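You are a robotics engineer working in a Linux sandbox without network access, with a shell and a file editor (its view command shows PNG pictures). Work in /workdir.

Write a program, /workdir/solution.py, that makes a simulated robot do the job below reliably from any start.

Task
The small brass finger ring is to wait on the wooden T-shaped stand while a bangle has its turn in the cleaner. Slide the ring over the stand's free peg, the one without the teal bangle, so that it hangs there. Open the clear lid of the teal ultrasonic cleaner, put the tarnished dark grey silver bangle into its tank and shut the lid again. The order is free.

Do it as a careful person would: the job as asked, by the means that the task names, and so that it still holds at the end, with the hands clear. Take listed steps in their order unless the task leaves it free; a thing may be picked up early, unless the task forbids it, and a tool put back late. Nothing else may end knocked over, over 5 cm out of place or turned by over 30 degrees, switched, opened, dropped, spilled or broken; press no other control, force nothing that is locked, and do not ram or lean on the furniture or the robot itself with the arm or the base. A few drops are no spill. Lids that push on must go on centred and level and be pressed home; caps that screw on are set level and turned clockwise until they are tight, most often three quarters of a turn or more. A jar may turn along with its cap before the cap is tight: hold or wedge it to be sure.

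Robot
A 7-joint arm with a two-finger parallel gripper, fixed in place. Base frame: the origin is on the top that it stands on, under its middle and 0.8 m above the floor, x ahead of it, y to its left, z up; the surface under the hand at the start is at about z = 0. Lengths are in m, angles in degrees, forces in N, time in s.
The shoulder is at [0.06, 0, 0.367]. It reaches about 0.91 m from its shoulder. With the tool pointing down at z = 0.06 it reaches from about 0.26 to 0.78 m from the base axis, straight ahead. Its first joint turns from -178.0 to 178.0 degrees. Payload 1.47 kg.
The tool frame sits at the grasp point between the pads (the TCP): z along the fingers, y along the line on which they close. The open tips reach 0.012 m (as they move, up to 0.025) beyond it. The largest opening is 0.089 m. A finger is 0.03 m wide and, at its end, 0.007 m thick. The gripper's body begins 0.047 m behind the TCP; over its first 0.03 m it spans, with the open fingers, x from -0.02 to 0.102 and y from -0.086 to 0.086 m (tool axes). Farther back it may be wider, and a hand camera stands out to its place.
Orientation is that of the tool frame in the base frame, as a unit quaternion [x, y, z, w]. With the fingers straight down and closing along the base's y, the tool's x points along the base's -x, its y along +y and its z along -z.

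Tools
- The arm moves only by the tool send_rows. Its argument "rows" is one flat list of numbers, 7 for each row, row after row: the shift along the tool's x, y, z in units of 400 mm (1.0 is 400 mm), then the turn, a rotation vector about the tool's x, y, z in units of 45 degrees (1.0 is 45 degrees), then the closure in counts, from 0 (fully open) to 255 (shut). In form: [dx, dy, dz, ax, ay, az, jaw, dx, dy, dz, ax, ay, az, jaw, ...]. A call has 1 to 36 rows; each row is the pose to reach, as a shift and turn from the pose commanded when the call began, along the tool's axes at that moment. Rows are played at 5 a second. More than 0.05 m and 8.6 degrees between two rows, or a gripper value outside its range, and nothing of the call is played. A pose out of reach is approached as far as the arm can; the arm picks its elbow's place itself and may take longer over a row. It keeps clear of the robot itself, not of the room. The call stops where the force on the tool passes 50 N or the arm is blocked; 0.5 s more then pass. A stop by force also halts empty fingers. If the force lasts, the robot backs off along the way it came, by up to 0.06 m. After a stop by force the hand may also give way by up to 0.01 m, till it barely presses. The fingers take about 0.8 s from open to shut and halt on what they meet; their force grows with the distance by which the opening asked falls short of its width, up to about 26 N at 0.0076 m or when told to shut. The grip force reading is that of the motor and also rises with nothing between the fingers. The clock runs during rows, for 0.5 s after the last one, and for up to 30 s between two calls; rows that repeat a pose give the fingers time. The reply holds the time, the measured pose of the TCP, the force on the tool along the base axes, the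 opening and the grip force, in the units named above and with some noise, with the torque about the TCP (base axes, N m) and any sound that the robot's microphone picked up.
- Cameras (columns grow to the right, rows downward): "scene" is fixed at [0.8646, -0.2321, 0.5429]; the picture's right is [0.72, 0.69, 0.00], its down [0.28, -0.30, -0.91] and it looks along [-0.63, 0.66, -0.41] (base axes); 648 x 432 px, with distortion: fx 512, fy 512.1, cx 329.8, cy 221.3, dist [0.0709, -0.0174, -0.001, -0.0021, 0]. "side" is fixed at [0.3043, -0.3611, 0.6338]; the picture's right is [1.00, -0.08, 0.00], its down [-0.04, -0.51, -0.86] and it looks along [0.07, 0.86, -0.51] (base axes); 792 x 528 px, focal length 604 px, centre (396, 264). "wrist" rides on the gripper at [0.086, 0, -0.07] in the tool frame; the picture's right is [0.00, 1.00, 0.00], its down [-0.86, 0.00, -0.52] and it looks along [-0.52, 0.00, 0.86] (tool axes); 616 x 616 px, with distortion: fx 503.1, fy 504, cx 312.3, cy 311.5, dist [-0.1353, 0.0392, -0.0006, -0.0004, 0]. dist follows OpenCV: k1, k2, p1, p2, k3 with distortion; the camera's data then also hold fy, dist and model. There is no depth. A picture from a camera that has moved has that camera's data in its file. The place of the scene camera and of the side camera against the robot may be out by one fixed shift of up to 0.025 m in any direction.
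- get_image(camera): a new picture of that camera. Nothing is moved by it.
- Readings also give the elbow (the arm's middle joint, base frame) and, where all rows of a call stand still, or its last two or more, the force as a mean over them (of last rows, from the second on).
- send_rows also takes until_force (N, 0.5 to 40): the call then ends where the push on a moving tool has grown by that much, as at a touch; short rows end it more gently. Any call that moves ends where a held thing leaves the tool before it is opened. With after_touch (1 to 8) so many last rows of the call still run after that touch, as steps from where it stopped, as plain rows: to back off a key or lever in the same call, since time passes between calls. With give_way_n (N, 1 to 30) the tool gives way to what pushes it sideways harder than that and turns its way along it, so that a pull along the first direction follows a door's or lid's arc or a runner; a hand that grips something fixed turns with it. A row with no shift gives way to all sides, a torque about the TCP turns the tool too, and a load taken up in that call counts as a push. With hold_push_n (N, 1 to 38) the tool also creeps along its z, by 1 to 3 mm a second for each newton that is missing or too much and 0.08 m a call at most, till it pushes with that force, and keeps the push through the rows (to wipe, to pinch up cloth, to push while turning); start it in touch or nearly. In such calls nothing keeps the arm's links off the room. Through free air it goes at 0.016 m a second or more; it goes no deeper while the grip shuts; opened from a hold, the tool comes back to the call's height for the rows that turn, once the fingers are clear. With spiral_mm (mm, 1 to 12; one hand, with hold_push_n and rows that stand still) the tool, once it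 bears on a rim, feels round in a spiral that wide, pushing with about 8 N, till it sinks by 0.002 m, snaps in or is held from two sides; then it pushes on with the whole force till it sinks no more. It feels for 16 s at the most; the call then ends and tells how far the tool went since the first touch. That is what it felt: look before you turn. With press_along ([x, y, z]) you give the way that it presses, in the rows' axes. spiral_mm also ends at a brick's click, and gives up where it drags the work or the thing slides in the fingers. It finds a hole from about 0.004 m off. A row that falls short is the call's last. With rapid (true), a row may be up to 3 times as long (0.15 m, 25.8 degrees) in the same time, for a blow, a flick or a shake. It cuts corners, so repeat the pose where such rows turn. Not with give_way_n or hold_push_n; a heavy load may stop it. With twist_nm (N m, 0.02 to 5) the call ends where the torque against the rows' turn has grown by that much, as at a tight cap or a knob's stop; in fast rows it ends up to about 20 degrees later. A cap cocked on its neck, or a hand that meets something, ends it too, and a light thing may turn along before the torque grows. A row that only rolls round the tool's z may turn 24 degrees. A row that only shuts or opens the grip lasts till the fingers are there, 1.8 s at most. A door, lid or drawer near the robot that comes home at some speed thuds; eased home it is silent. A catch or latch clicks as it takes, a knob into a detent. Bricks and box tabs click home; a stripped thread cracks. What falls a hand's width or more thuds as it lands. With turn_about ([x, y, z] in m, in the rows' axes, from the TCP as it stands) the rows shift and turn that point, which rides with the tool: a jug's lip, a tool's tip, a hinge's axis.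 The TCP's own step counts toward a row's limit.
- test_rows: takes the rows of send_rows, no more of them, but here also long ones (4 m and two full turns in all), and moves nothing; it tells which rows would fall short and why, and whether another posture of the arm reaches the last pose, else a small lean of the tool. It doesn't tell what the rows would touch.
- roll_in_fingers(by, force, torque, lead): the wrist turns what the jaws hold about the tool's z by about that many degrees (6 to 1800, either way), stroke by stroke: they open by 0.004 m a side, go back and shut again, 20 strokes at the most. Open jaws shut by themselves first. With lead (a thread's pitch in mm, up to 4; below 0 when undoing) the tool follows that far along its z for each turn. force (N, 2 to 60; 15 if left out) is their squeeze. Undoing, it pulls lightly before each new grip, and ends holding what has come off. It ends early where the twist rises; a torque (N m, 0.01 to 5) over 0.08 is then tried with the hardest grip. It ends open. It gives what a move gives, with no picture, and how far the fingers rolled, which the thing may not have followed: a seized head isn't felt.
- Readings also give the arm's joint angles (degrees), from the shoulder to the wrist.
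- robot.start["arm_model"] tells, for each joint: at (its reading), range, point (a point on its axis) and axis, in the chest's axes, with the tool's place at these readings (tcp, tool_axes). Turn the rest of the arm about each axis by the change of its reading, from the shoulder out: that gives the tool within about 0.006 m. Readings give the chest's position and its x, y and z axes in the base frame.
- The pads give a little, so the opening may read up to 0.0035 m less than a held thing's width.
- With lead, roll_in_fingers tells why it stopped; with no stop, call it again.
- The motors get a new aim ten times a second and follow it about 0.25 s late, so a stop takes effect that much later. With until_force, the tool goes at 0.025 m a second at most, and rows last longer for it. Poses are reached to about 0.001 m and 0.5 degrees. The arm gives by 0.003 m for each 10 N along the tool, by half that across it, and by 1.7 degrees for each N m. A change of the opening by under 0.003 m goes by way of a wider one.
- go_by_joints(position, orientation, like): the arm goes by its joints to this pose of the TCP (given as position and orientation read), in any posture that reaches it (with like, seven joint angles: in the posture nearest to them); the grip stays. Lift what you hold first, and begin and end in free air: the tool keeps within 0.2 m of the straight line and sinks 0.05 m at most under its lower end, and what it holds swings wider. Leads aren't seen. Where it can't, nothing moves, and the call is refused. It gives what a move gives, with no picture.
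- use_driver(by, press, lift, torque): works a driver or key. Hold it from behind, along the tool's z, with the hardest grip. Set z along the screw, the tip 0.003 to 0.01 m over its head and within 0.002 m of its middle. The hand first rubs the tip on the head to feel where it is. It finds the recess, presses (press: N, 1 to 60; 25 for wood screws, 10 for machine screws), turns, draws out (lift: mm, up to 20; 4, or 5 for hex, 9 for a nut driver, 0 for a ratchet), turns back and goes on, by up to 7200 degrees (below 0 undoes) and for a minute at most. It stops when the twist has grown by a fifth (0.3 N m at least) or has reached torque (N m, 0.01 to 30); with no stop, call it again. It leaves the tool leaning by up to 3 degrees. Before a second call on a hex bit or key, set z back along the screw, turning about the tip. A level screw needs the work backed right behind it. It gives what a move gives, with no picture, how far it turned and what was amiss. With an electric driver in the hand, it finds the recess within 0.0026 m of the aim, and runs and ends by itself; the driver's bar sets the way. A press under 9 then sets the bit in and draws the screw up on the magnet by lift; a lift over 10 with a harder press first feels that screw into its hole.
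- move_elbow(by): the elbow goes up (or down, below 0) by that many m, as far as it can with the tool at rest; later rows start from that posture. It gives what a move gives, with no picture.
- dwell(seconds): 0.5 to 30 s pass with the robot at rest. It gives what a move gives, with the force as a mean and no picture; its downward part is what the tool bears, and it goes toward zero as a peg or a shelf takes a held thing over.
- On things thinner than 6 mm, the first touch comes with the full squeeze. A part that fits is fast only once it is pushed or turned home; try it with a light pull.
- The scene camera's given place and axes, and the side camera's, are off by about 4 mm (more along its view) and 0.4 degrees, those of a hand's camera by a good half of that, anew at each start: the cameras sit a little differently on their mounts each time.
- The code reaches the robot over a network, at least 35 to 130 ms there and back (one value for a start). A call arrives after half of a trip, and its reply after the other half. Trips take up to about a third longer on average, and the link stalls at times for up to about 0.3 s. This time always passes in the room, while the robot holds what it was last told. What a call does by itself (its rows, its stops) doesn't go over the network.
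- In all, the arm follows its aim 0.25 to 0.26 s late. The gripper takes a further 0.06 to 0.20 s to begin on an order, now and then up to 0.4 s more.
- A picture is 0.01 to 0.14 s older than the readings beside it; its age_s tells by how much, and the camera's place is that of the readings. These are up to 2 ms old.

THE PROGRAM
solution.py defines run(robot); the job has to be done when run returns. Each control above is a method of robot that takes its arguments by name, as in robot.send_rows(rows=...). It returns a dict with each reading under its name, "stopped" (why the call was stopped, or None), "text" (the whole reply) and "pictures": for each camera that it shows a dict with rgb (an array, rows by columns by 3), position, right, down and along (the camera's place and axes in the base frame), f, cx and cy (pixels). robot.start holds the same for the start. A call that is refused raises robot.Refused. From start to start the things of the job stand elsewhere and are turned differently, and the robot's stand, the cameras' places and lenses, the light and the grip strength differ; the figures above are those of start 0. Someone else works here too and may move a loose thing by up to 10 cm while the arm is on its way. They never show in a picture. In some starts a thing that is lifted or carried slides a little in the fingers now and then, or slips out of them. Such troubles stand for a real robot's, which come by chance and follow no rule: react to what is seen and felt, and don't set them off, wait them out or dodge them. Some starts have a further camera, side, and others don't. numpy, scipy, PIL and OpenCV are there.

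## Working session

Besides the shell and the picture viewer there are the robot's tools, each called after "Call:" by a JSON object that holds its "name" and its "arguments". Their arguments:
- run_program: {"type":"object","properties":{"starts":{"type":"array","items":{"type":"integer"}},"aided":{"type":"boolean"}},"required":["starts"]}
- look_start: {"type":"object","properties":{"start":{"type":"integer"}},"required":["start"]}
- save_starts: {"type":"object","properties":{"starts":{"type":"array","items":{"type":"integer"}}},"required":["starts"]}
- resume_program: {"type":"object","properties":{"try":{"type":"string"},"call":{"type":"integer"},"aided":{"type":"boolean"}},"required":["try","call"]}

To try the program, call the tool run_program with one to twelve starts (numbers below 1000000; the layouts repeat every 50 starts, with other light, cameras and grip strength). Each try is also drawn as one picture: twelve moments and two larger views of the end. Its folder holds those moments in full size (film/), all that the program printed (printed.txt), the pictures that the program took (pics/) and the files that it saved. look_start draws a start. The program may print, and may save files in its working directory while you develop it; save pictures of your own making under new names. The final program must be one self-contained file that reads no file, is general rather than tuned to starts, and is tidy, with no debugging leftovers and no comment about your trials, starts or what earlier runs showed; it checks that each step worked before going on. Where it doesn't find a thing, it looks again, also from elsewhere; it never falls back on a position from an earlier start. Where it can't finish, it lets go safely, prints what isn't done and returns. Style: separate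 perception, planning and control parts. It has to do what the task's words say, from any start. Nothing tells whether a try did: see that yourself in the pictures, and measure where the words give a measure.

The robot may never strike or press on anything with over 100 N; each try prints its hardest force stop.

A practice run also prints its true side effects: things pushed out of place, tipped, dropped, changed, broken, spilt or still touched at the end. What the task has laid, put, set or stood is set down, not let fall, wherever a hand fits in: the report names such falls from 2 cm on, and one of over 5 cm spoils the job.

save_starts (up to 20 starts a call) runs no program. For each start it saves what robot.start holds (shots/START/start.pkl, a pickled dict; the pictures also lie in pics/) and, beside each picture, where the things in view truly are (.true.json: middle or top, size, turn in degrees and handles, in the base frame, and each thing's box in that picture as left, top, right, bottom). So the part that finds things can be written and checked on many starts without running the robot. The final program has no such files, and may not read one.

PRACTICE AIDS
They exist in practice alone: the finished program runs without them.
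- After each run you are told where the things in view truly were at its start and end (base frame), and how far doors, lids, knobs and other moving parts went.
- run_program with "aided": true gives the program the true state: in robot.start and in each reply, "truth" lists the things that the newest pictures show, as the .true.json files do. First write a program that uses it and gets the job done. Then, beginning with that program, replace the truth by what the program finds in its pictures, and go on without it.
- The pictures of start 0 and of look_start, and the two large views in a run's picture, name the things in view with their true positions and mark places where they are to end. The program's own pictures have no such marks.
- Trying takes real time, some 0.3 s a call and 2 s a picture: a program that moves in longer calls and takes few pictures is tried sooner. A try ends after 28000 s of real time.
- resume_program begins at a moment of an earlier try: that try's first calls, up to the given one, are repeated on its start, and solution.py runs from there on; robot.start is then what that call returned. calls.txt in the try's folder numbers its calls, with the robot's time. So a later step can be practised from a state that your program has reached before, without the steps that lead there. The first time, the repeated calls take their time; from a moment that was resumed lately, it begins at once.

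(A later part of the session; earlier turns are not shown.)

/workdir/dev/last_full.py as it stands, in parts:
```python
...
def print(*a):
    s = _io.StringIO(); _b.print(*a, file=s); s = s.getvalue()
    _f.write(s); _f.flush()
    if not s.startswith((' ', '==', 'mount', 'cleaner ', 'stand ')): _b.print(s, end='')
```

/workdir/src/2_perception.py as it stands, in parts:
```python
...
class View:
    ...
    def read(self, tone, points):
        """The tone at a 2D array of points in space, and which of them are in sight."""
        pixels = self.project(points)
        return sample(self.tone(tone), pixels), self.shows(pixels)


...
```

Call:
{"name": "run_program", "arguments": {"starts": [13,14,3,8,11,16]}}

```text
start 13: the program ran to its end; ended at 139 s after 76 calls; force stops 0; side effects: none; picture: runs/035_start13/film.png
truly, at the start (base frame, m): grimy brass ring middle [0.578, 0.102, 0.002], turned -11.0 degrees; right peg of the stand top [0.397, 0.43, 0.215], turned 0.0 degrees; cleaner's lid middle [0.51, 0.358, 0.095], turned to -0.0 degrees (shut 0.0, open 100.0); grimy silver bangle middle [0.498, 0.145, 0.002], turned -174.0 degrees; cleaner's tank top [0.51, 0.36, 0.035], turned 0.0 degrees; enamelled bangle middle [0.293, 0.444, 0.191], turned 0.0 degrees; cleaner's time key middle [0.47, 0.28, 0.035], slid to -0.0 (shut 0.0, open 0.002); display stand middle [0.343, 0.44, 0.114], turned 0.0 degrees; ultrasonic cleaner middle [0.51, 0.341, 0.046], turned 0.0 degrees; cleaner's start key middle [0.55, 0.28, 0.035], slid to -0.0 (shut 0.0, open 0.002)
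truly, at the end (base frame, m): grimy brass ring middle [0.578, 0.102, 0.002], turned -11.0 degrees; right peg of the stand top [0.397, 0.43, 0.215], turned 0.0 degrees; cleaner's lid middle [0.51, 0.433, 0.161], turned to 98.4 degrees (shut 0.0, open 100.0); grimy silver bangle middle [0.508, 0.369, 0.038], turned 149.0 degrees; cleaner's tank top [0.51, 0.36, 0.035], turned 0.0 degrees; ultrasonic cleaner middle [0.51, 0.341, 0.046], turned 0.0 degrees; cleaner's time key middle [0.47, 0.28, 0.035], slid to -0.0 (shut 0.0, open 0.002); enamelled bangle middle [0.293, 0.444, 0.191], turned 0.0 degrees; cleaner's start key middle [0.55, 0.28, 0.035], slid to -0.0 (shut 0.0, open 0.002); display stand middle [0.343, 0.44, 0.114], turned 0.0 degrees; ultrasonic cleaner cord middle [0.512, 0.519, 0.011]; ultrasonic cleaner plug middle [0.52, 0.598, 0.08], turned 0.0 degrees; UV lamp middle [0.725, 0.38, 0.036], turned 0.0 degrees; small glass bead middle [0.266, 0.332, 0.002], turned -21.0 degrees; small glass bead middle [0.256, 0.353, 0.002], turned -83.0 degrees; UV lamp's drawer middle [0.725, 0.355, 0.018], slid to 0.0 (shut 0.0, open 0.085)
truly, parts that move: cleaner's lid turns from 0 (shut) to 100 (open) degrees: -0 at the start, -0 to 98.4 on the way, 98.4 at the end; cleaner's time key slides from 0 (shut) to 2 (open) mm: -0 at the start, -0 to -0 on the way, -0 at the end; cleaner's start key slides from 0 (shut) to 2 (open) mm: -0 at the start, -0 to -0 on the way, -0 at the end; earring hook turns from -100 (shut) to 100 (open) degrees: -0 at the start, -0 to -0 on the way, -0 at the end; UV lamp's start key slides from 0 (shut) to 2 (open) mm: -0 at the start, -0 to -0 on the way, -0 at the end; UV lamp's drawer slides from 0 (shut) to 85 (open) mm: 0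 at the start, 0 to 0 on the way, 0 at the end
let go at [ -0.7 -42.5 124.1] [-179.8    0.   -90.1]
check_hold: the bangle slipped out of the fingers
result True

start 14: the program ran to its end; ended at 139 s after 75 calls; force stops 0; side effects: none; picture: runs/035_start14/film.png
truly, at the start (base frame, m): grimy brass ring middle [0.537, 0.02, 0.002], turned 158.0 degrees; right peg of the stand top [0.497, 0.43, 0.215], turned 0.0 degrees; cleaner's lid middle [0.61, 0.358, 0.095], turned to -0.0 degrees (shut 0.0, open 100.0); grimy silver bangle middle [0.603, -0.032, 0.002], turned -154.0 degrees; cleaner's tank top [0.61, 0.36, 0.035], turned 0.0 degrees; enamelled bangle middle [0.393, 0.444, 0.191], turned 0.0 degrees; engraved barrel bead middle [0.186, 0.339, 0.005], turned 99.0 degrees; zigzag tube bead middle [0.181, 0.316, 0.005], turned 60.0 degrees; zigzag tube bead middle [0.183, 0.325, 0.004], turned 71.0 degrees; engraved barrel bead middle [0.214, 0.356, 0.006], turned -65.0 degrees; zigzag tube bead middle [0.195, 0.313, 0.005], turned 80.0 degrees; zigzag tube bead middle [0.195, 0.322, 0.004], turned -173.0 degrees; zigzag tube bead middle [0.186, 0.308, 0.004], turned 105.0 degrees; twisted glass bead middle [0.148, 0.299, 0.005], turned 162.0 degrees; striped glass pendant middle [0.139, 0.322, 0.004], turned 8.0 degrees; large crystal bead middle [0.12, 0.33, 0.005], turned 140.0 degrees
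truly, at the end (base frame, m): grimy brass ring middle [0.537, 0.02, 0.002], turned 158.0 degrees; right peg of the stand top [0.497, 0.43, 0.215], turned 0.0 degrees; cleaner's lid middle [0.61, 0.433, 0.161], turned to 97.9 degrees (shut 0.0, open 100.0); grimy silver bangle middle [0.607, 0.367, 0.038], turned 146.0 degrees; cleaner's tank top [0.61, 0.36, 0.035], turned 0.0 degrees; ultrasonic cleaner middle [0.61, 0.341, 0.046], turned 0.0 degrees; cleaner's time key middle [0.57, 0.28, 0.035], slid to -0.0 (shut 0.0, open 0.002); cleaner's start key middle [0.65, 0.28, 0.035], slid to -0.0 (shut 0.0, open 0.002); enamelled bangle middle [0.393, 0.444, 0.191], turned 0.0 degrees; display stand middle [0.443, 0.44, 0.114], turned 0.0 degrees; ultrasonic cleaner cord middle [0.612, 0.519, 0.011]; UV lamp middle [0.825, 0.38, 0.036], turned 0.0 degrees; ultrasonic cleaner plug middle [0.62, 0.598, 0.08], turned 0.0 degrees; UV lamp's start key middle [0.865, 0.35, 0.073], slid to -0.0 (shut 0.0, open 0.002); UV lamp's drawer middle [0.825, 0.355, 0.018], slid to 0.0 (shut 0.0, open 0.085); resin bezel pendant middle [0.76, 0.163, 0.002], turned 0.0 degrees
truly, parts that move: cleaner's lid turns from 0 (shut) to 100 (open) degrees: -0 at the start, -0 to 97.9 on the way, 97.9 at the end; threaded glass bead turns from -152 (shut) to 168 (open) degrees: -0 at the start, -0 to -0 on the way, -0 at the end; threaded crystal bead turns from -205 (shut) to 115 (open) degrees: -0 at the start, -0 to -0 on the way, -0 at the end; earring hook turns from -100 (shut) to 100 (open) degrees: -0 at the start, -0 to -0 on the way, -0 at the end; cleaner's time key slides from 0 (shut) to 2 (open) mm: -0 at the start, -0 to -0 on the way, -0 at the end; cleaner's start key slides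 from 0 (shut) to 2 (open) mm: -0 at the start, -0 to -0 on the way, -0 at the end; UV lamp's start key slides from 0 (shut) to 2 (open) mm: -0 at the start, -0 to -0 on the way, -0 at the end; UV lamp's drawer slides from 0 (shut) to 85 (open) mm: 0 at the start, 0 to 0 on the way, 0 at the end
let go at [  1.2 -46.6 124.3] [180.   -0.2 -90.2]
check_hold: the bangle slipped out of the fingers
result True

start 3: the program ran to its end; ended at 135 s after 70 calls; force stops 0; side effects: none; picture: runs/035_start3/film.png
truly, at the start (base frame, m): grimy brass ring middle [0.575, 0.049, 0.002], turned 104.0 degrees; right peg of the stand top [0.397, 0.43, 0.215], turned 0.0 degrees; cleaner's lid middle [0.51, 0.358, 0.095], turned to -0.0 degrees (shut 0.0, open 100.0); grimy silver bangle middle [0.502, -0.023, 0.002], turned -99.0 degrees; cleaner's tank top [0.51, 0.36, 0.035], turned 0.0 degrees; enamelled bangle middle [0.293, 0.444, 0.191], turned 0.0 degrees; display stand middle [0.343, 0.44, 0.114], turned 0.0 degrees; amber resin bead middle [0.194, 0.436, 0.012], turned 0.0 degrees; whole cowrie shell middle [0.209, 0.403, 0.005], turned -89.0 degrees; ground-open cowrie shell middle [0.202, 0.383, 0.006], turned -30.0 degrees; ground-open cowrie shell middle [0.191, 0.404, 0.005], turned -96.0 degrees; pliers handle middle [0.166, 0.447, 0.01], turned to -0.0 degrees (shut 0.0, open 26.0); spiral bead middle [0.161, 0.394, 0.006], turned -3.0 degrees; spiral bead earring middle [0.149, 0.392, 0.006], turned 0.0 degrees; head pin middle [0.181, 0.391, 0.001], turned 0.0 degrees; small wooden bead middle [0.194, 0.354, 0.003], turned -8.0 degrees
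truly, at the end (base frame, m): grimy brass ring middle [0.575, 0.049, 0.002], turned 104.0 degrees; right peg of the stand top [0.397, 0.43, 0.215], turned 0.0 degrees; cleaner's lid middle [0.51, 0.432, 0.161], turned to 97.6 degrees (shut 0.0, open 100.0); grimy silver bangle middle [0.503, 0.377, 0.038], turned 82.0 degrees; cleaner's tank top [0.51, 0.36, 0.035], turned 0.0 degrees; ultrasonic cleaner middle [0.51, 0.341, 0.046], turned 0.0 degrees; cleaner's time key middle [0.47, 0.28, 0.035], slid to -0.0 (shut 0.0, open 0.002); cleaner's start key middle [0.55, 0.28, 0.035], slid to -0.0 (shut 0.0, open 0.002); enamelled bangle middle [0.293, 0.444, 0.191], turned 0.0 degrees; display stand middle [0.343, 0.44, 0.114], turned 0.0 degrees; ultrasonic cleaner cord middle [0.512, 0.519, 0.011]; ultrasonic cleaner plug middle [0.52, 0.598, 0.08], turned 0.0 degrees; UV lamp middle [0.725, 0.38, 0.036], turned 0.0 degrees; small glass bead middle [0.266, 0.332, 0.002], turned -21.0 degrees; UV lamp's start key middle [0.765, 0.35, 0.073], slid to -0.0 (shut 0.0, open 0.002); UV lamp's drawer middle [0.725, 0.355, 0.018], slid to 0.0 (shut 0.0, open 0.085)
truly, parts that move: cleaner's lid turns from 0 (shut) to 100 (open) degrees: -0 at the start, -0 to 97.6 on the way, 97.6 at the end; pliers handle turns from 0 (shut) to 26 (open) degrees: -0 at the start, -0 to -0 on the way, -0 at the end; cleaner's time key slides from 0 (shut) to 2 (open) mm: -0 at the start, -0 to -0 on the way, -0 at the end; cleaner's start key slides from 0 (shut) to 2 (open) mm: -0 at the start, -0 to -0 on the way, -0 at the end; earring hook turns from -100 (shut) to 100 (open) degrees: -0 at the start, -0 to -0 on the way, -0 at the end; UV lamp's start key slides from 0 (shut) to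 2 (open) mm: -0 at the start, -0 to -0 on the way, -0 at the end; UV lamp's drawer slides from 0 (shut) to 85 (open) mm: 0 at the start, 0 to 0 on the way, 0 at the end
let go at [  0.4 -35.1 123.8] [179.8  -0.2 -90.2]
check_hold: the bangle slipped out of the fingers
result True

start 8: the program ran to its end; ended at 108 s after 59 calls; force stops 0; side effects: none; picture: runs/035_start8/film.png
truly, at the start (base frame, m): grimy brass ring middle [0.439, 0.167, 0.002], turned 11.0 degrees; right peg of the stand top [0.397, 0.43, 0.215], turned 0.0 degrees; cleaner's lid middle [0.51, 0.358, 0.095], turned to -0.0 degrees (shut 0.0, open 100.0); grimy silver bangle middle [0.589, 0.096, 0.002], turned 92.0 degrees; cleaner's tank top [0.51, 0.36, 0.035], turned 0.0 degrees; enamelled bangle middle [0.293, 0.444, 0.191], turned 0.0 degrees; abalone shell middle [0.104, 0.457, 0.008], turned 0.0 degrees; engraved barrel bead middle [0.114, 0.356, 0.006], turned -65.0 degrees; spiral bead earring middle [0.149, 0.392, 0.006], turned 0.0 degrees; wire hoop middle [0.072, 0.412, 0.004], turned 62.0 degrees; brooch needle middle [0.12, 0.383, 0.002], turned to -0.0 degrees (shut 0.0, open 120.0); wire hoop middle [0.073, 0.413, 0.003], turned 80.0 degrees; brooch needle middle [0.13, 0.408, 0.002], turned to -0.0 degrees (shut 0.0, open 120.0); spiral bead middle [0.161, 0.394, 0.006], turned -3.0 degrees; wire hoop middle [0.072, 0.411, 0.002], turned 65.0 degrees; pliers handle middle [0.166, 0.447, 0.01], turned to -0.0 degrees (shut 0.0, open 26.0)
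truly, at the end (base frame, m): grimy brass ring middle [0.439, 0.167, 0.002], turned 11.0 degrees; right peg of the stand top [0.397, 0.43, 0.215], turned 0.0 degrees; cleaner's lid middle [0.51, 0.432, 0.161], turned to 97.6 degrees (shut 0.0, open 100.0); grimy silver bangle middle [0.509, 0.343, 0.038], turned 115.0 degrees; cleaner's tank top [0.51, 0.36, 0.035], turned 0.0 degrees; ultrasonic cleaner middle [0.51, 0.341, 0.046], turned 0.0 degrees; cleaner's time key middle [0.47, 0.28, 0.035], slid to -0.0 (shut 0.0, open 0.002); enamelled bangle middle [0.293, 0.444, 0.191], turned 0.0 degrees; cleaner's start key middle [0.55, 0.28, 0.035], slid to -0.0 (shut 0.0, open 0.002); display stand middle [0.343, 0.44, 0.114], turned 0.0 degrees; ultrasonic cleaner cord middle [0.512, 0.519, 0.011]; ultrasonic cleaner plug middle [0.52, 0.598, 0.08], turned 0.0 degrees; UV lamp middle [0.725, 0.38, 0.036], turned 0.0 degrees; small glass bead middle [0.266, 0.332, 0.002], turned -21.0 degrees; small glass bead middle [0.256, 0.353, 0.002], turned -83.0 degrees; UV lamp's start key middle [0.765, 0.35, 0.073], slid to -0.0 (shut 0.0, open 0.002)
truly, parts that move: cleaner's lid turns from 0 (shut) to 100 (open) degrees: -0 at the start, -0 to 97.6 on the way, 97.6 at the end; brooch needle turns from 0 (shut) to 120 (open) degrees: -0 at the start, -0 to -0 on the way, -0 at the end; brooch needle turns from 0 (shut) to 120 (open) degrees: -0 at the start, -0 to -0 on the way, -0 at the end; pliers handle turns from 0 (shut) to 26 (open) degrees: -0 at the start, -0 to -0 on the way, -0 at the end; cleaner's time key slides from 0 (shut) to 2 (open) mm: -0 at the start, -0 to -0 on the way, -0 at the end; cleaner's start key slides from 0 (shut) to 2 (open) mm: -0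 at the start, -0 to -0 on the way, -0 at the end; earring hook turns from -100 (shut) to 100 (open) degrees: -0 at the start, -0 to -0 on the way, -0 at the end; UV lamp's start key slides from 0 (shut) to 2 (open) mm: -0 at the start, -0 to -0 on the way, -0 at the end
let go at [ -0.8 -29.3 124.2] [-179.8   -0.   -89.7]
check_hold: the bangle slipped out of the fingers
result True

start 11: the program ran to its end; ended at 111 s after 61 calls; force stops 0; side effects: none; picture: runs/035_start11/film.png
truly, at the start (base frame, m): grimy brass ring middle [0.604, 0.231, 0.002], turned -176.0 degrees; right peg of the stand top [0.497, 0.43, 0.215], turned 0.0 degrees; cleaner's lid middle [0.61, 0.358, 0.095], turned to -0.0 degrees (shut 0.0, open 100.0); grimy silver bangle middle [0.452, 0.26, 0.002], turned 110.0 degrees; enamelled bangle middle [0.393, 0.444, 0.191], turned 0.0 degrees
truly, at the end (base frame, m): grimy brass ring middle [0.604, 0.231, 0.002], turned -176.0 degrees; right peg of the stand top [0.497, 0.43, 0.215], turned 0.0 degrees; cleaner's lid middle [0.61, 0.433, 0.161], turned to 98.1 degrees (shut 0.0, open 100.0); grimy silver bangle middle [0.613, 0.343, 0.038], turned 100.0 degrees; cleaner's tank top [0.61, 0.36, 0.035], turned 0.0 degrees; ultrasonic cleaner middle [0.61, 0.341, 0.046], turned 0.0 degrees; cleaner's time key middle [0.57, 0.28, 0.035], slid to -0.0 (shut 0.0, open 0.002); cleaner's start key middle [0.65, 0.28, 0.035], slid to -0.0 (shut 0.0, open 0.002); enamelled bangle middle [0.393, 0.444, 0.191], turned 0.0 degrees; display stand middle [0.443, 0.44, 0.114], turned 0.0 degrees; ultrasonic cleaner cord middle [0.612, 0.519, 0.011]; UV lamp middle [0.825, 0.38, 0.036], turned 0.0 degrees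; ultrasonic cleaner plug middle [0.62, 0.598, 0.08], turned 0.0 degrees; UV lamp's start key middle [0.865, 0.35, 0.073], slid to -0.0 (shut 0.0, open 0.002); UV lamp's drawer middle [0.825, 0.355, 0.018], slid to 0.0 (shut 0.0, open 0.085); resin bezel pendant middle [0.76, 0.163, 0.002], turned 0.0 degrees
truly, parts that move: cleaner's lid turns from 0 (shut) to 100 (open) degrees: -0 at the start, -0 to 98.1 on the way, 98.1 at the end; pliers handle turns from 0 (shut) to 26 (open) degrees: -0 at the start, -0 to -0 on the way, -0 at the end; threaded glass bead turns from -152 (shut) to 168 (open) degrees: -0 at the start, -0 to -0 on the way, -0 at the end; earring hook turns from -100 (shut) to 100 (open) degrees: -0 at the start, -0 to -0 on the way, -0 at the end; cleaner's time key slides from 0 (shut) to 2 (open) mm: -0 at the start, -0 to -0 on the way, -0 at the end; cleaner's start key slides from 0 (shut) to 2 (open) mm: -0 at the start, -0 to -0 on the way, -0 at the end; UV lamp's start key slides from 0 (shut) to 2 (open) mm: -0 at the start, -0 to -0 on the way, -0 at the end; UV lamp's drawer slides from 0 (shut) to 85 (open) mm: 0 at the start, 0 to 0 on the way, 0 at the end
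let go at [ -0.9 -25.  125.2] [180.    0.  -89.9]
check_hold: the bangle slipped out of the fingers
result True

start 16: the program ran to its end; ended at 180 s after 101 calls; force stops 0; side effects: none; picture: runs/035_start16/film.png
truly, at the start (base frame, m): grimy brass ring middle [0.321, 0.061, 0.002], turned 156.0 degrees; right peg of the stand top [0.447, 0.43, 0.215], turned 0.0 degrees; cleaner's lid middle [0.56, 0.358, 0.095], turned to -0.0 degrees (shut 0.0, open 100.0); grimy silver bangle middle [0.649, 0.055, 0.002], turned -55.0 degrees; cleaner's tank top [0.56, 0.36, 0.035], turned 0.0 degrees; enamelled bangle middle [0.343, 0.444, 0.191], turned 0.0 degrees; display stand middle [0.393, 0.44, 0.114], turned 0.0 degrees; pliers handle middle [0.216, 0.447, 0.01], turned to -0.0 degrees (shut 0.0, open 26.0); amber resin bead middle [0.244, 0.436, 0.012], turned 0.0 degrees; round-nose pliers middle [0.183, 0.465, 0.008], turned 0.0 degrees; abalone shell middle [0.154, 0.457, 0.008], turned 0.0 degrees; spiral bead earring middle [0.199, 0.392, 0.006], turned 0.0 degrees; spiral bead middle [0.211, 0.394, 0.006], turned -3.0 degrees; brooch needle middle [0.18, 0.408, 0.002], turned to -0.0 degrees (shut 0.0, open 120.0); ground-open cowrie shell middle [0.241, 0.404, 0.005], turned -96.0 degrees; brooch pin middle [0.181, 0.408, 0.002], turned 25.0 degrees
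truly, at the end (base frame, m): grimy brass ring middle [0.321, 0.061, 0.002], turned 156.0 degrees; right peg of the stand top [0.447, 0.43, 0.215], turned 0.0 degrees; cleaner's lid middle [0.56, 0.434, 0.16], turned to 98.6 degrees (shut 0.0, open 100.0); grimy silver bangle middle [0.56, 0.359, 0.038], turned -115.0 degrees; cleaner's tank top [0.56, 0.36, 0.035], turned 0.0 degrees; ultrasonic cleaner middle [0.56, 0.341, 0.046], turned 0.0 degrees; cleaner's time key middle [0.52, 0.28, 0.035], slid to -0.0 (shut 0.0, open 0.002); cleaner's start key middle [0.6, 0.28, 0.035], slid to -0.0 (shut 0.0, open 0.002); enamelled bangle middle [0.343, 0.444, 0.191], turned 0.0 degrees; display stand middle [0.393, 0.44, 0.114], turned 0.0 degrees; UV lamp middle [0.775, 0.38, 0.036], turned 0.0 degrees; ultrasonic cleaner cord middle [0.562, 0.519, 0.011]; UV lamp's start key middle [0.815, 0.35, 0.073], slid to -0.0 (shut 0.0, open 0.002); ultrasonic cleaner plug middle [0.57, 0.598, 0.08], turned 0.0 degrees; UV lamp's drawer middle [0.775, 0.355, 0.018], slid to 0.0 (shut 0.0, open 0.085); resin bezel pendant middle [0.71, 0.163, 0.002], turned 0.0 degrees
truly, parts that move: cleaner's lid turns from 0 (shut) to 100 (open) degrees: -0 at the start, -0 to 98.6 on the way, 98.6 at the end; pliers handle turns from 0 (shut) to 26 (open) degrees: -0 at the start, -0 to -0 on the way, -0 at the end; brooch needle turns from 0 (shut) to 120 (open) degrees: -0 at the start, -0 to -0 on the way, -0 at the end; cleaner's time key slides from 0 (shut) to 2 (open) mm: -0 at the start, -0 to -0 on the way, -0 at the end; earring hook turns from -100 (shut) to 100 (open) degrees: -0 at the start, -0 to -0 on the way, -0 at the end; cleaner's start key slides from 0 (shut) to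 2 (open) mm: -0 at the start, -0 to -0 on the way, -0 at the end; UV lamp's start key slides from 0 (shut) to 2 (open) mm: -0 at the start, -0 to -0 on the way, -0 at the end; UV lamp's drawer slides from 0 (shut) to 85 (open) mm: 0 at the start, 0 to 0 on the way, 0 at the end
let go at [ -0.4 -55.4 124.3] [180.   -0.3 -89.6]
check_hold: the bangle slipped out of the fingers
result True
```

```bash
cd /workdir && for s in 13 14 3 8 11 16; do echo "-- $s"; sed -n '/let go/,$p' runs/035_start$s/dev.txt | grep -v travel | cut -c1-150; done; cat dev/t31.py; python dev/t31.py 035_start13 "range(64,76)"
```

```text
-- 13
let go at [ -0.7 -42.5 124.1] [-179.8    0.   -90.1]
check_hold: the bangle slipped out of the fingers
  cleaner [510.2 360.1   0.1] [0. 0. 0.] support 0.72 325
    leaning [ -0.5 -39.3  67.5] [-70.2  -0.7   2.1] support 0.98 96
  cleaner [510.6 360.1   0.3] [ 0.   0.  -0.1] support 0.78 325
    tank 0.26 [-2.  9. 37.]
result True
-- 14
let go at [  1.2 -46.6 124.3] [180.   -0.2 -90.2]
check_hold: the bangle slipped out of the fingers
  cleaner [609.6 361.   -0.2] [ 0. -0.  0.] support 0.78 325
    leaning [ -2.8 -40.6  67.9] [-71.4   0.1  -0.3] support 1.00 96
  cleaner [609.3 360.7  -0.2] [ 0. -0. -0.] support 0.85 325
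    tank 0.25 [-3.  7. 37.]
result True
-- 3
let go at [  0.4 -35.1 123.8] [179.8  -0.2 -90.2]
check_hold: the bangle slipped out of the fingers
  cleaner [510.4 360.8  -0.2] [ 0.  -0.  -0.1] support 0.80 325
    leaning [ -0.9 -35.5  65.7] [-62.6  -0.1   0.1] support 0.98 96
  cleaner [510.5 360.6  -0.1] [ 0. -0. -0.] support 0.85 325
    tank 0.25 [-7. 17. 37.]
result True
-- 8
let go at [ -0.8 -29.3 124.2] [-179.8   -0.   -89.7]
check_hold: the bangle slipped out of the fingers
  cleaner [510.7 360.9  -0.2] [ 0. -0. -0.] support 0.81 326
    tank 0.33 [ -1. -17.  37.]
result True
-- 11
let go at [ -0.9 -25.  125.2] [180.    0.  -89.9]
check_hold: the bangle slipped out of the fingers
  cleaner [610.  360.7  -0.3] [ 0.  -0.   0.1] support 0.79 326
    tank 0.29 [  3. -17.  37.]
result True
-- 16
let go at [ -0.4 -55.4 124.3] [180.   -0.3 -89.6]
check_hold: the bangle slipped out of the fingers
  cleaner [559.8 359.9  -0.5] [ 0.   0.  -0.1] support 0.79 325
    leaning [ -6.7 -39.5  67.9] [-75.8  -0.6   2. ] support 0.29 96
== load_bangle
    bangle [0.5593 0.3039 0.0935] strength 0.26 support 0.93 96 [0.026 0.011] mismatch 0.38
    bangle [0.5593 0.3039 0.0935] strength 0.26 support 0.93 96 [0.026 0.011] mismatch 0.38
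    bangle [0.5597 0.3053 0.0935] strength 0.46 support 0.86 96 [0.003 0.001] mismatch 0.26
    reach (345, 0, 0.08, 0.068, True) cost 0.19
    bangle [0.5589 0.3044 0.0935] strength 0.31 support 0.80 96 [0.026 0.017] mismatch 0.56
    bangle [0.559  0.304  0.0935] strength 0.32 support 0.65 96 [0.026 0.025] mismatch 0.80
      trim [ 0.4  0.2 -0.1] 0.27
    touch [-0.3  0.   7.6] growth 0.0036
    gripped 0.0677 7.5 [-1.1 -0.8  4.7]
    tank touch 0.0067
  cleaner [559.6 360.1  -0.6] [ 0.  0. -0.] support 0.80 326
    tank 0.35 [-0. -1. 37.]
result True
from lib import *
L=load('/workdir/runs/'+sys.argv[1])
for k in eval(sys.argv[2]):
    n,kw,o=L['calls'][k-1]
    if isinstance(o,dict) and 'position' in o:
        print(k,n,{a:b for a,b in kw.items() if a not in('rows','position','orientation','like')},len(kw.get('rows',[]))//7,fmt(tool(o)),'F',o['wrist_force'],'T',o['torque'],o['finger_gap'],(o['stopped'] or '')[:60])
65 send_rows {} 3 [477.6 337.7 234.3] [-179.65  -31.09   38.47] F [-0.3, -0.4, 0.1] T [-0.02, -0.02, -0.03] 0.0002 
66 go_by_joints {} 0 [496.4 323.4 206.3] [-166.1   -15.55   -6.57] F [0.0, -1.0, 0.4] T [0.05, 0.01, 0.05] 0.0002 
67 go_by_joints {} 0 [506.6 305.6 182.2] [-169.44   -1.52  -47.25] F [0.0, 0.2, -0.3] T [0.01, 0.01, -0.02] 0.0002 
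68 go_by_joints {} 0 [512.2 285.1 164.4] [179.92  -0.08 -89.84] F [-0.2, 0.4, 0.4] T [-0.02, -0.01, 0.0] 0.0002 
69 send_rows {'until_force': 5} 25 [511.5 335.3 118.2] [179.76  -0.08 -89.84] F [-0.3, 0.6, 0.0] T [0.01, 0.02, -0.03] 0.0002 
70 send_rows {} 4 [511.8 334.5 165.1] [179.92  -0.08 -89.84] F [-0.8, 0.6, 0.6] T [0.02, 0.01, 0.01] 0.0002 
71 send_rows {} 3 [511.8 334.5 164.9] [179.76  -0.08 -89.84] F [-0.2, -0.1, 0.4] T [0.02, -0.03, 0.01] 0.0886 
72 go_by_joints {} 0 [507.  338.9 183.2] [-169.79   -1.32  -46.97] F [-0.1, 0.4, 0.0] T [-0.01, -0.03, -0.02] 0.0886 
73 go_by_joints {} 0 [497.2 340.5 207.4] [-165.9   -15.57   -6.36] F [-0.1, 0.6, 0.2] T [-0.03, 0.06, -0.02] 0.0886 
74 go_by_joints {} 0 [478.2 337.7 234.4] [179.62 -31.26  39.05] F [-0.1, -0.9, -0.4] T [-0.01, -0.03, 0.02] 0.0886 
75 dwell {'seconds': 0.5} 0 [478.4 337.7 234.2] [179.73 -31.26  38.64] F [-0.1, -0.3, 0.5] T [-0.01, -0.02, 0.0] 0.0886 
```

```bash
cd /workdir && cat > dev/final.sh <<'E'
#!/bin/bash
# clean build: sources without the development prints
cd /workdir
cat src/[0-5]_*.py | grep -v '# DEV$' > ${1:-solution.py}
python -m py_compile ${1:-solution.py}
E
chmod +x dev/final.sh; dev/final.sh /tmp/clean.py; wc -l /tmp/clean.py; cat > dev/lint.py <<'E'
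import ast,sys,collections,builtins,symtable
src=open(sys.argv[1]).read(); t=ast.parse(src)
loads=collections.Counter(n.id for n in ast.walk(t) if isinstance(n,ast.Name) and isinstance(n.ctx,ast.Load))
attrs=collections.Counter(n.attr for n in ast.walk(t) if isinstance(n,ast.Attribute) and isinstance(n.ctx,ast.Load))
for n in ast.walk(t):
    if isinstance(n,(ast.FunctionDef,ast.ClassDef)) and not loads[n.name] and not attrs[n.name] and not n.name.startswith('__'): print('unused def',n.name)
    if isinstance(n,ast.Attribute) and isinstance(n.ctx,ast.Store) and not attrs[n.attr]: print('unused attr',n.attr)
    if isinstance(n,ast.FunctionDef):
        st={m.id for m in ast.walk(n) if isinstance(m,ast.Name) and isinstance(m.ctx,ast.Store)}|{a.arg for a in n.args.args}
        ld={m.id for m in ast.walk(n) if isinstance(m,ast.Name) and isinstance(m.ctx,ast.Load)}
        u=st-ld-{'_','self'}
        if u: print('unused local',n.name,u)
for n in t.body:
    if isinstance(n,ast.Assign):
        for m in ast.walk(n):
            if isinstance(m,ast.Name) and isinstance(m.ctx,ast.Store) and not loads[m.id]: print('unused const',m.id)
top=symtable.symtable(src,'x','exec'); known={s.get_name() for s in top.get_symbols() if s.is_assigned() or s.is_imported() or s.is_namespace()}|set(dir(builtins))
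def walk(s):
    for y in s.get_symbols():
        if y.is_global() and y.is_referenced() and y.get_name() not in known: print('UNDEFINED',s.get_name(),y.get_name())
    for c in s.get_children(): walk(c)
walk(top)
defs={n.name for n in ast.walk(t) if isinstance(n,ast.FunctionDef)}|{n.attr for n in ast.walk(t) if isinstance(n,ast.Attribute) and isinstance(n.ctx,ast.Store)}|{m.id for c in ast.walk(t) if isinstance(c,ast.ClassDef) for a in c.body if isinstance(a,ast.Assign) for m in ast.walk(a) if isinstance(m,ast.Name)}
for n in ast.walk(t):
    if isinstance(n,ast.Attribute) and isinstance(n.value,ast.Name) and n.value.id in('self','arm','world') and n.attr not in defs: print('UNDEFINED attr',n.attr,n.lineno)
for i,l in enumerate(src.splitlines(),1):
    if len(l)>120: print(i,len(l),l.strip())
E
python dev/lint.py /tmp/clean.py; python --version
```

```text
1653 /tmp/clean.py
unused local find_hoops {'strength'}
unused def run
unused local find_fixtures {'sightings'}
198 121 others = [[-0.054, 0.054, -0.099, -0.06, 0, 0.038], [-0.052, 0.052, 0.055, 0.07, 0.08, 0.1], [-2, 2, 0.215, 2, 0, 2]]
508 123 score = np.sort(np.dstack([moved(ridge, offset) for ridge, offset in zip(ridges, outline)]))[..., 3:8].mean(-1)
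543 123 """Poses of what looks like the hoop lying near a point: on the table, the tank's floor or rim, or the stand's foot."""
575 125 for tilt in cv2.solvePnPGeneric(circle(16) * hoop.radius, flat, np.eye(3), None, flags=cv2.SOLVEPNP_IPPE)[1]:
623 123 """The highest point, in the cleaner's frame, of a bangle that lies in the tank or leans on its front wall, or None."""
631 121 fit = max((fit_pose([view], [BANGLE], cleaner @ guess, (3, 3, 2, 6, 6, 0.01), (8, 5, 3), 0.04) for guess in guesses),
640 130 fits = [fit_pose([view], [RING], stand @ shift(peg, y, height) @ turn('x', 90), (1, 0.5, 2, 8, 15, 0.01), (4, 3), 0.04, 'any')
651 121 on, off = [np.multiply(*view.read('teal', apply(stand, centres + spokes * radius))) for radius in (0.032, 0.022)]
687 125 THREADING = [(-0.046, 0.2215), (-0.0375, 0.218), (-0.0292, 0.213), (-0.014, 0.212), (-0.014, 0.2095)]  # y and z on the stand
818 122 for yaw, roll, pitch, side in itertools.product(range(0, 360, 30), range(-48, 49, 12), (12, 22, 35, 48, 62), (1, -1)):
898 126 down, right = min(steps, key=lambda step: cost[row + step[0], column + step[1]] + toll[row, column] * np.hypot(*step))
936 131 higher = [self.kinematics.refine(shift(z=height) @ self.kinematics.chain(posture)[2], posture) for posture in postures]
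984 121 for yaw, pitch, extra in itertools.product(bearing + np.arange(-135, 136, 45), (-35, -18, 0, 18, 35), (0, 0.08)):
997 128 room = self.room(np.vstack([hand + [0, 0, 0.006]] + [hand - back * pose[:3, 2] for back in (0.02, 0.05, 0.09)]))
1023 125 for slide in sorted(slides, key=lambda slide: -np.log(self.world.distance(column + slide).clip(0.002)).sum())[:16:2]:
1026 131 if lowest(pose, 0) > -0.003 and self.room(apply(pose, hand_points(0)[::4]) + slide + [0, 0, 0.008]) > 0.004]
1057 123 outline = np.vstack([apply(pose, load) - pose[:3, 3] * [1, 1, 0] for pose in (start, blend(start, end, 0.5), end)])
1063 121 columns, rows = np.clip(outline[abs(outline[:, 2] - height) < 0.0125, :2] / cell + 20.5, 0, 40).astype(int).T
1085 131 swept = np.vstack([apply(blend(a, b, share), load) for a, b in zip([start] + path, path) for share in (0.33, 0.67, 1)])
1086 123 clear = self.room(swept) > min(0.006, self.room(apply(start, load)) - 0.001) and self.doubt(swept, space) < 150
1097 136 poses = [swing.at(angle) for angle in np.linspace(0, LID_OPEN, 8)] + [swing.clear_of(max(LID_OPEN + 1, self.world.lid))]
1100 125 hand = np.vstack([apply(inverse(self.world.stand) @ pose, hand_points(swing.OPENING)) for pose in poses])
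1502 121 over_panel, over_tank, in_tank, on_floor = [at_cleaner(cleaner, 0, y, z) @ inverse(self.held[1].hold) for y, z in
1514 133 start, end = [at_cleaner(self.world.cleaner, top[0], top[1] + step, RIM + 0.0015 + fingertip(0)) for step in (-0.025, 0.025)]
Python 3.13.15
```

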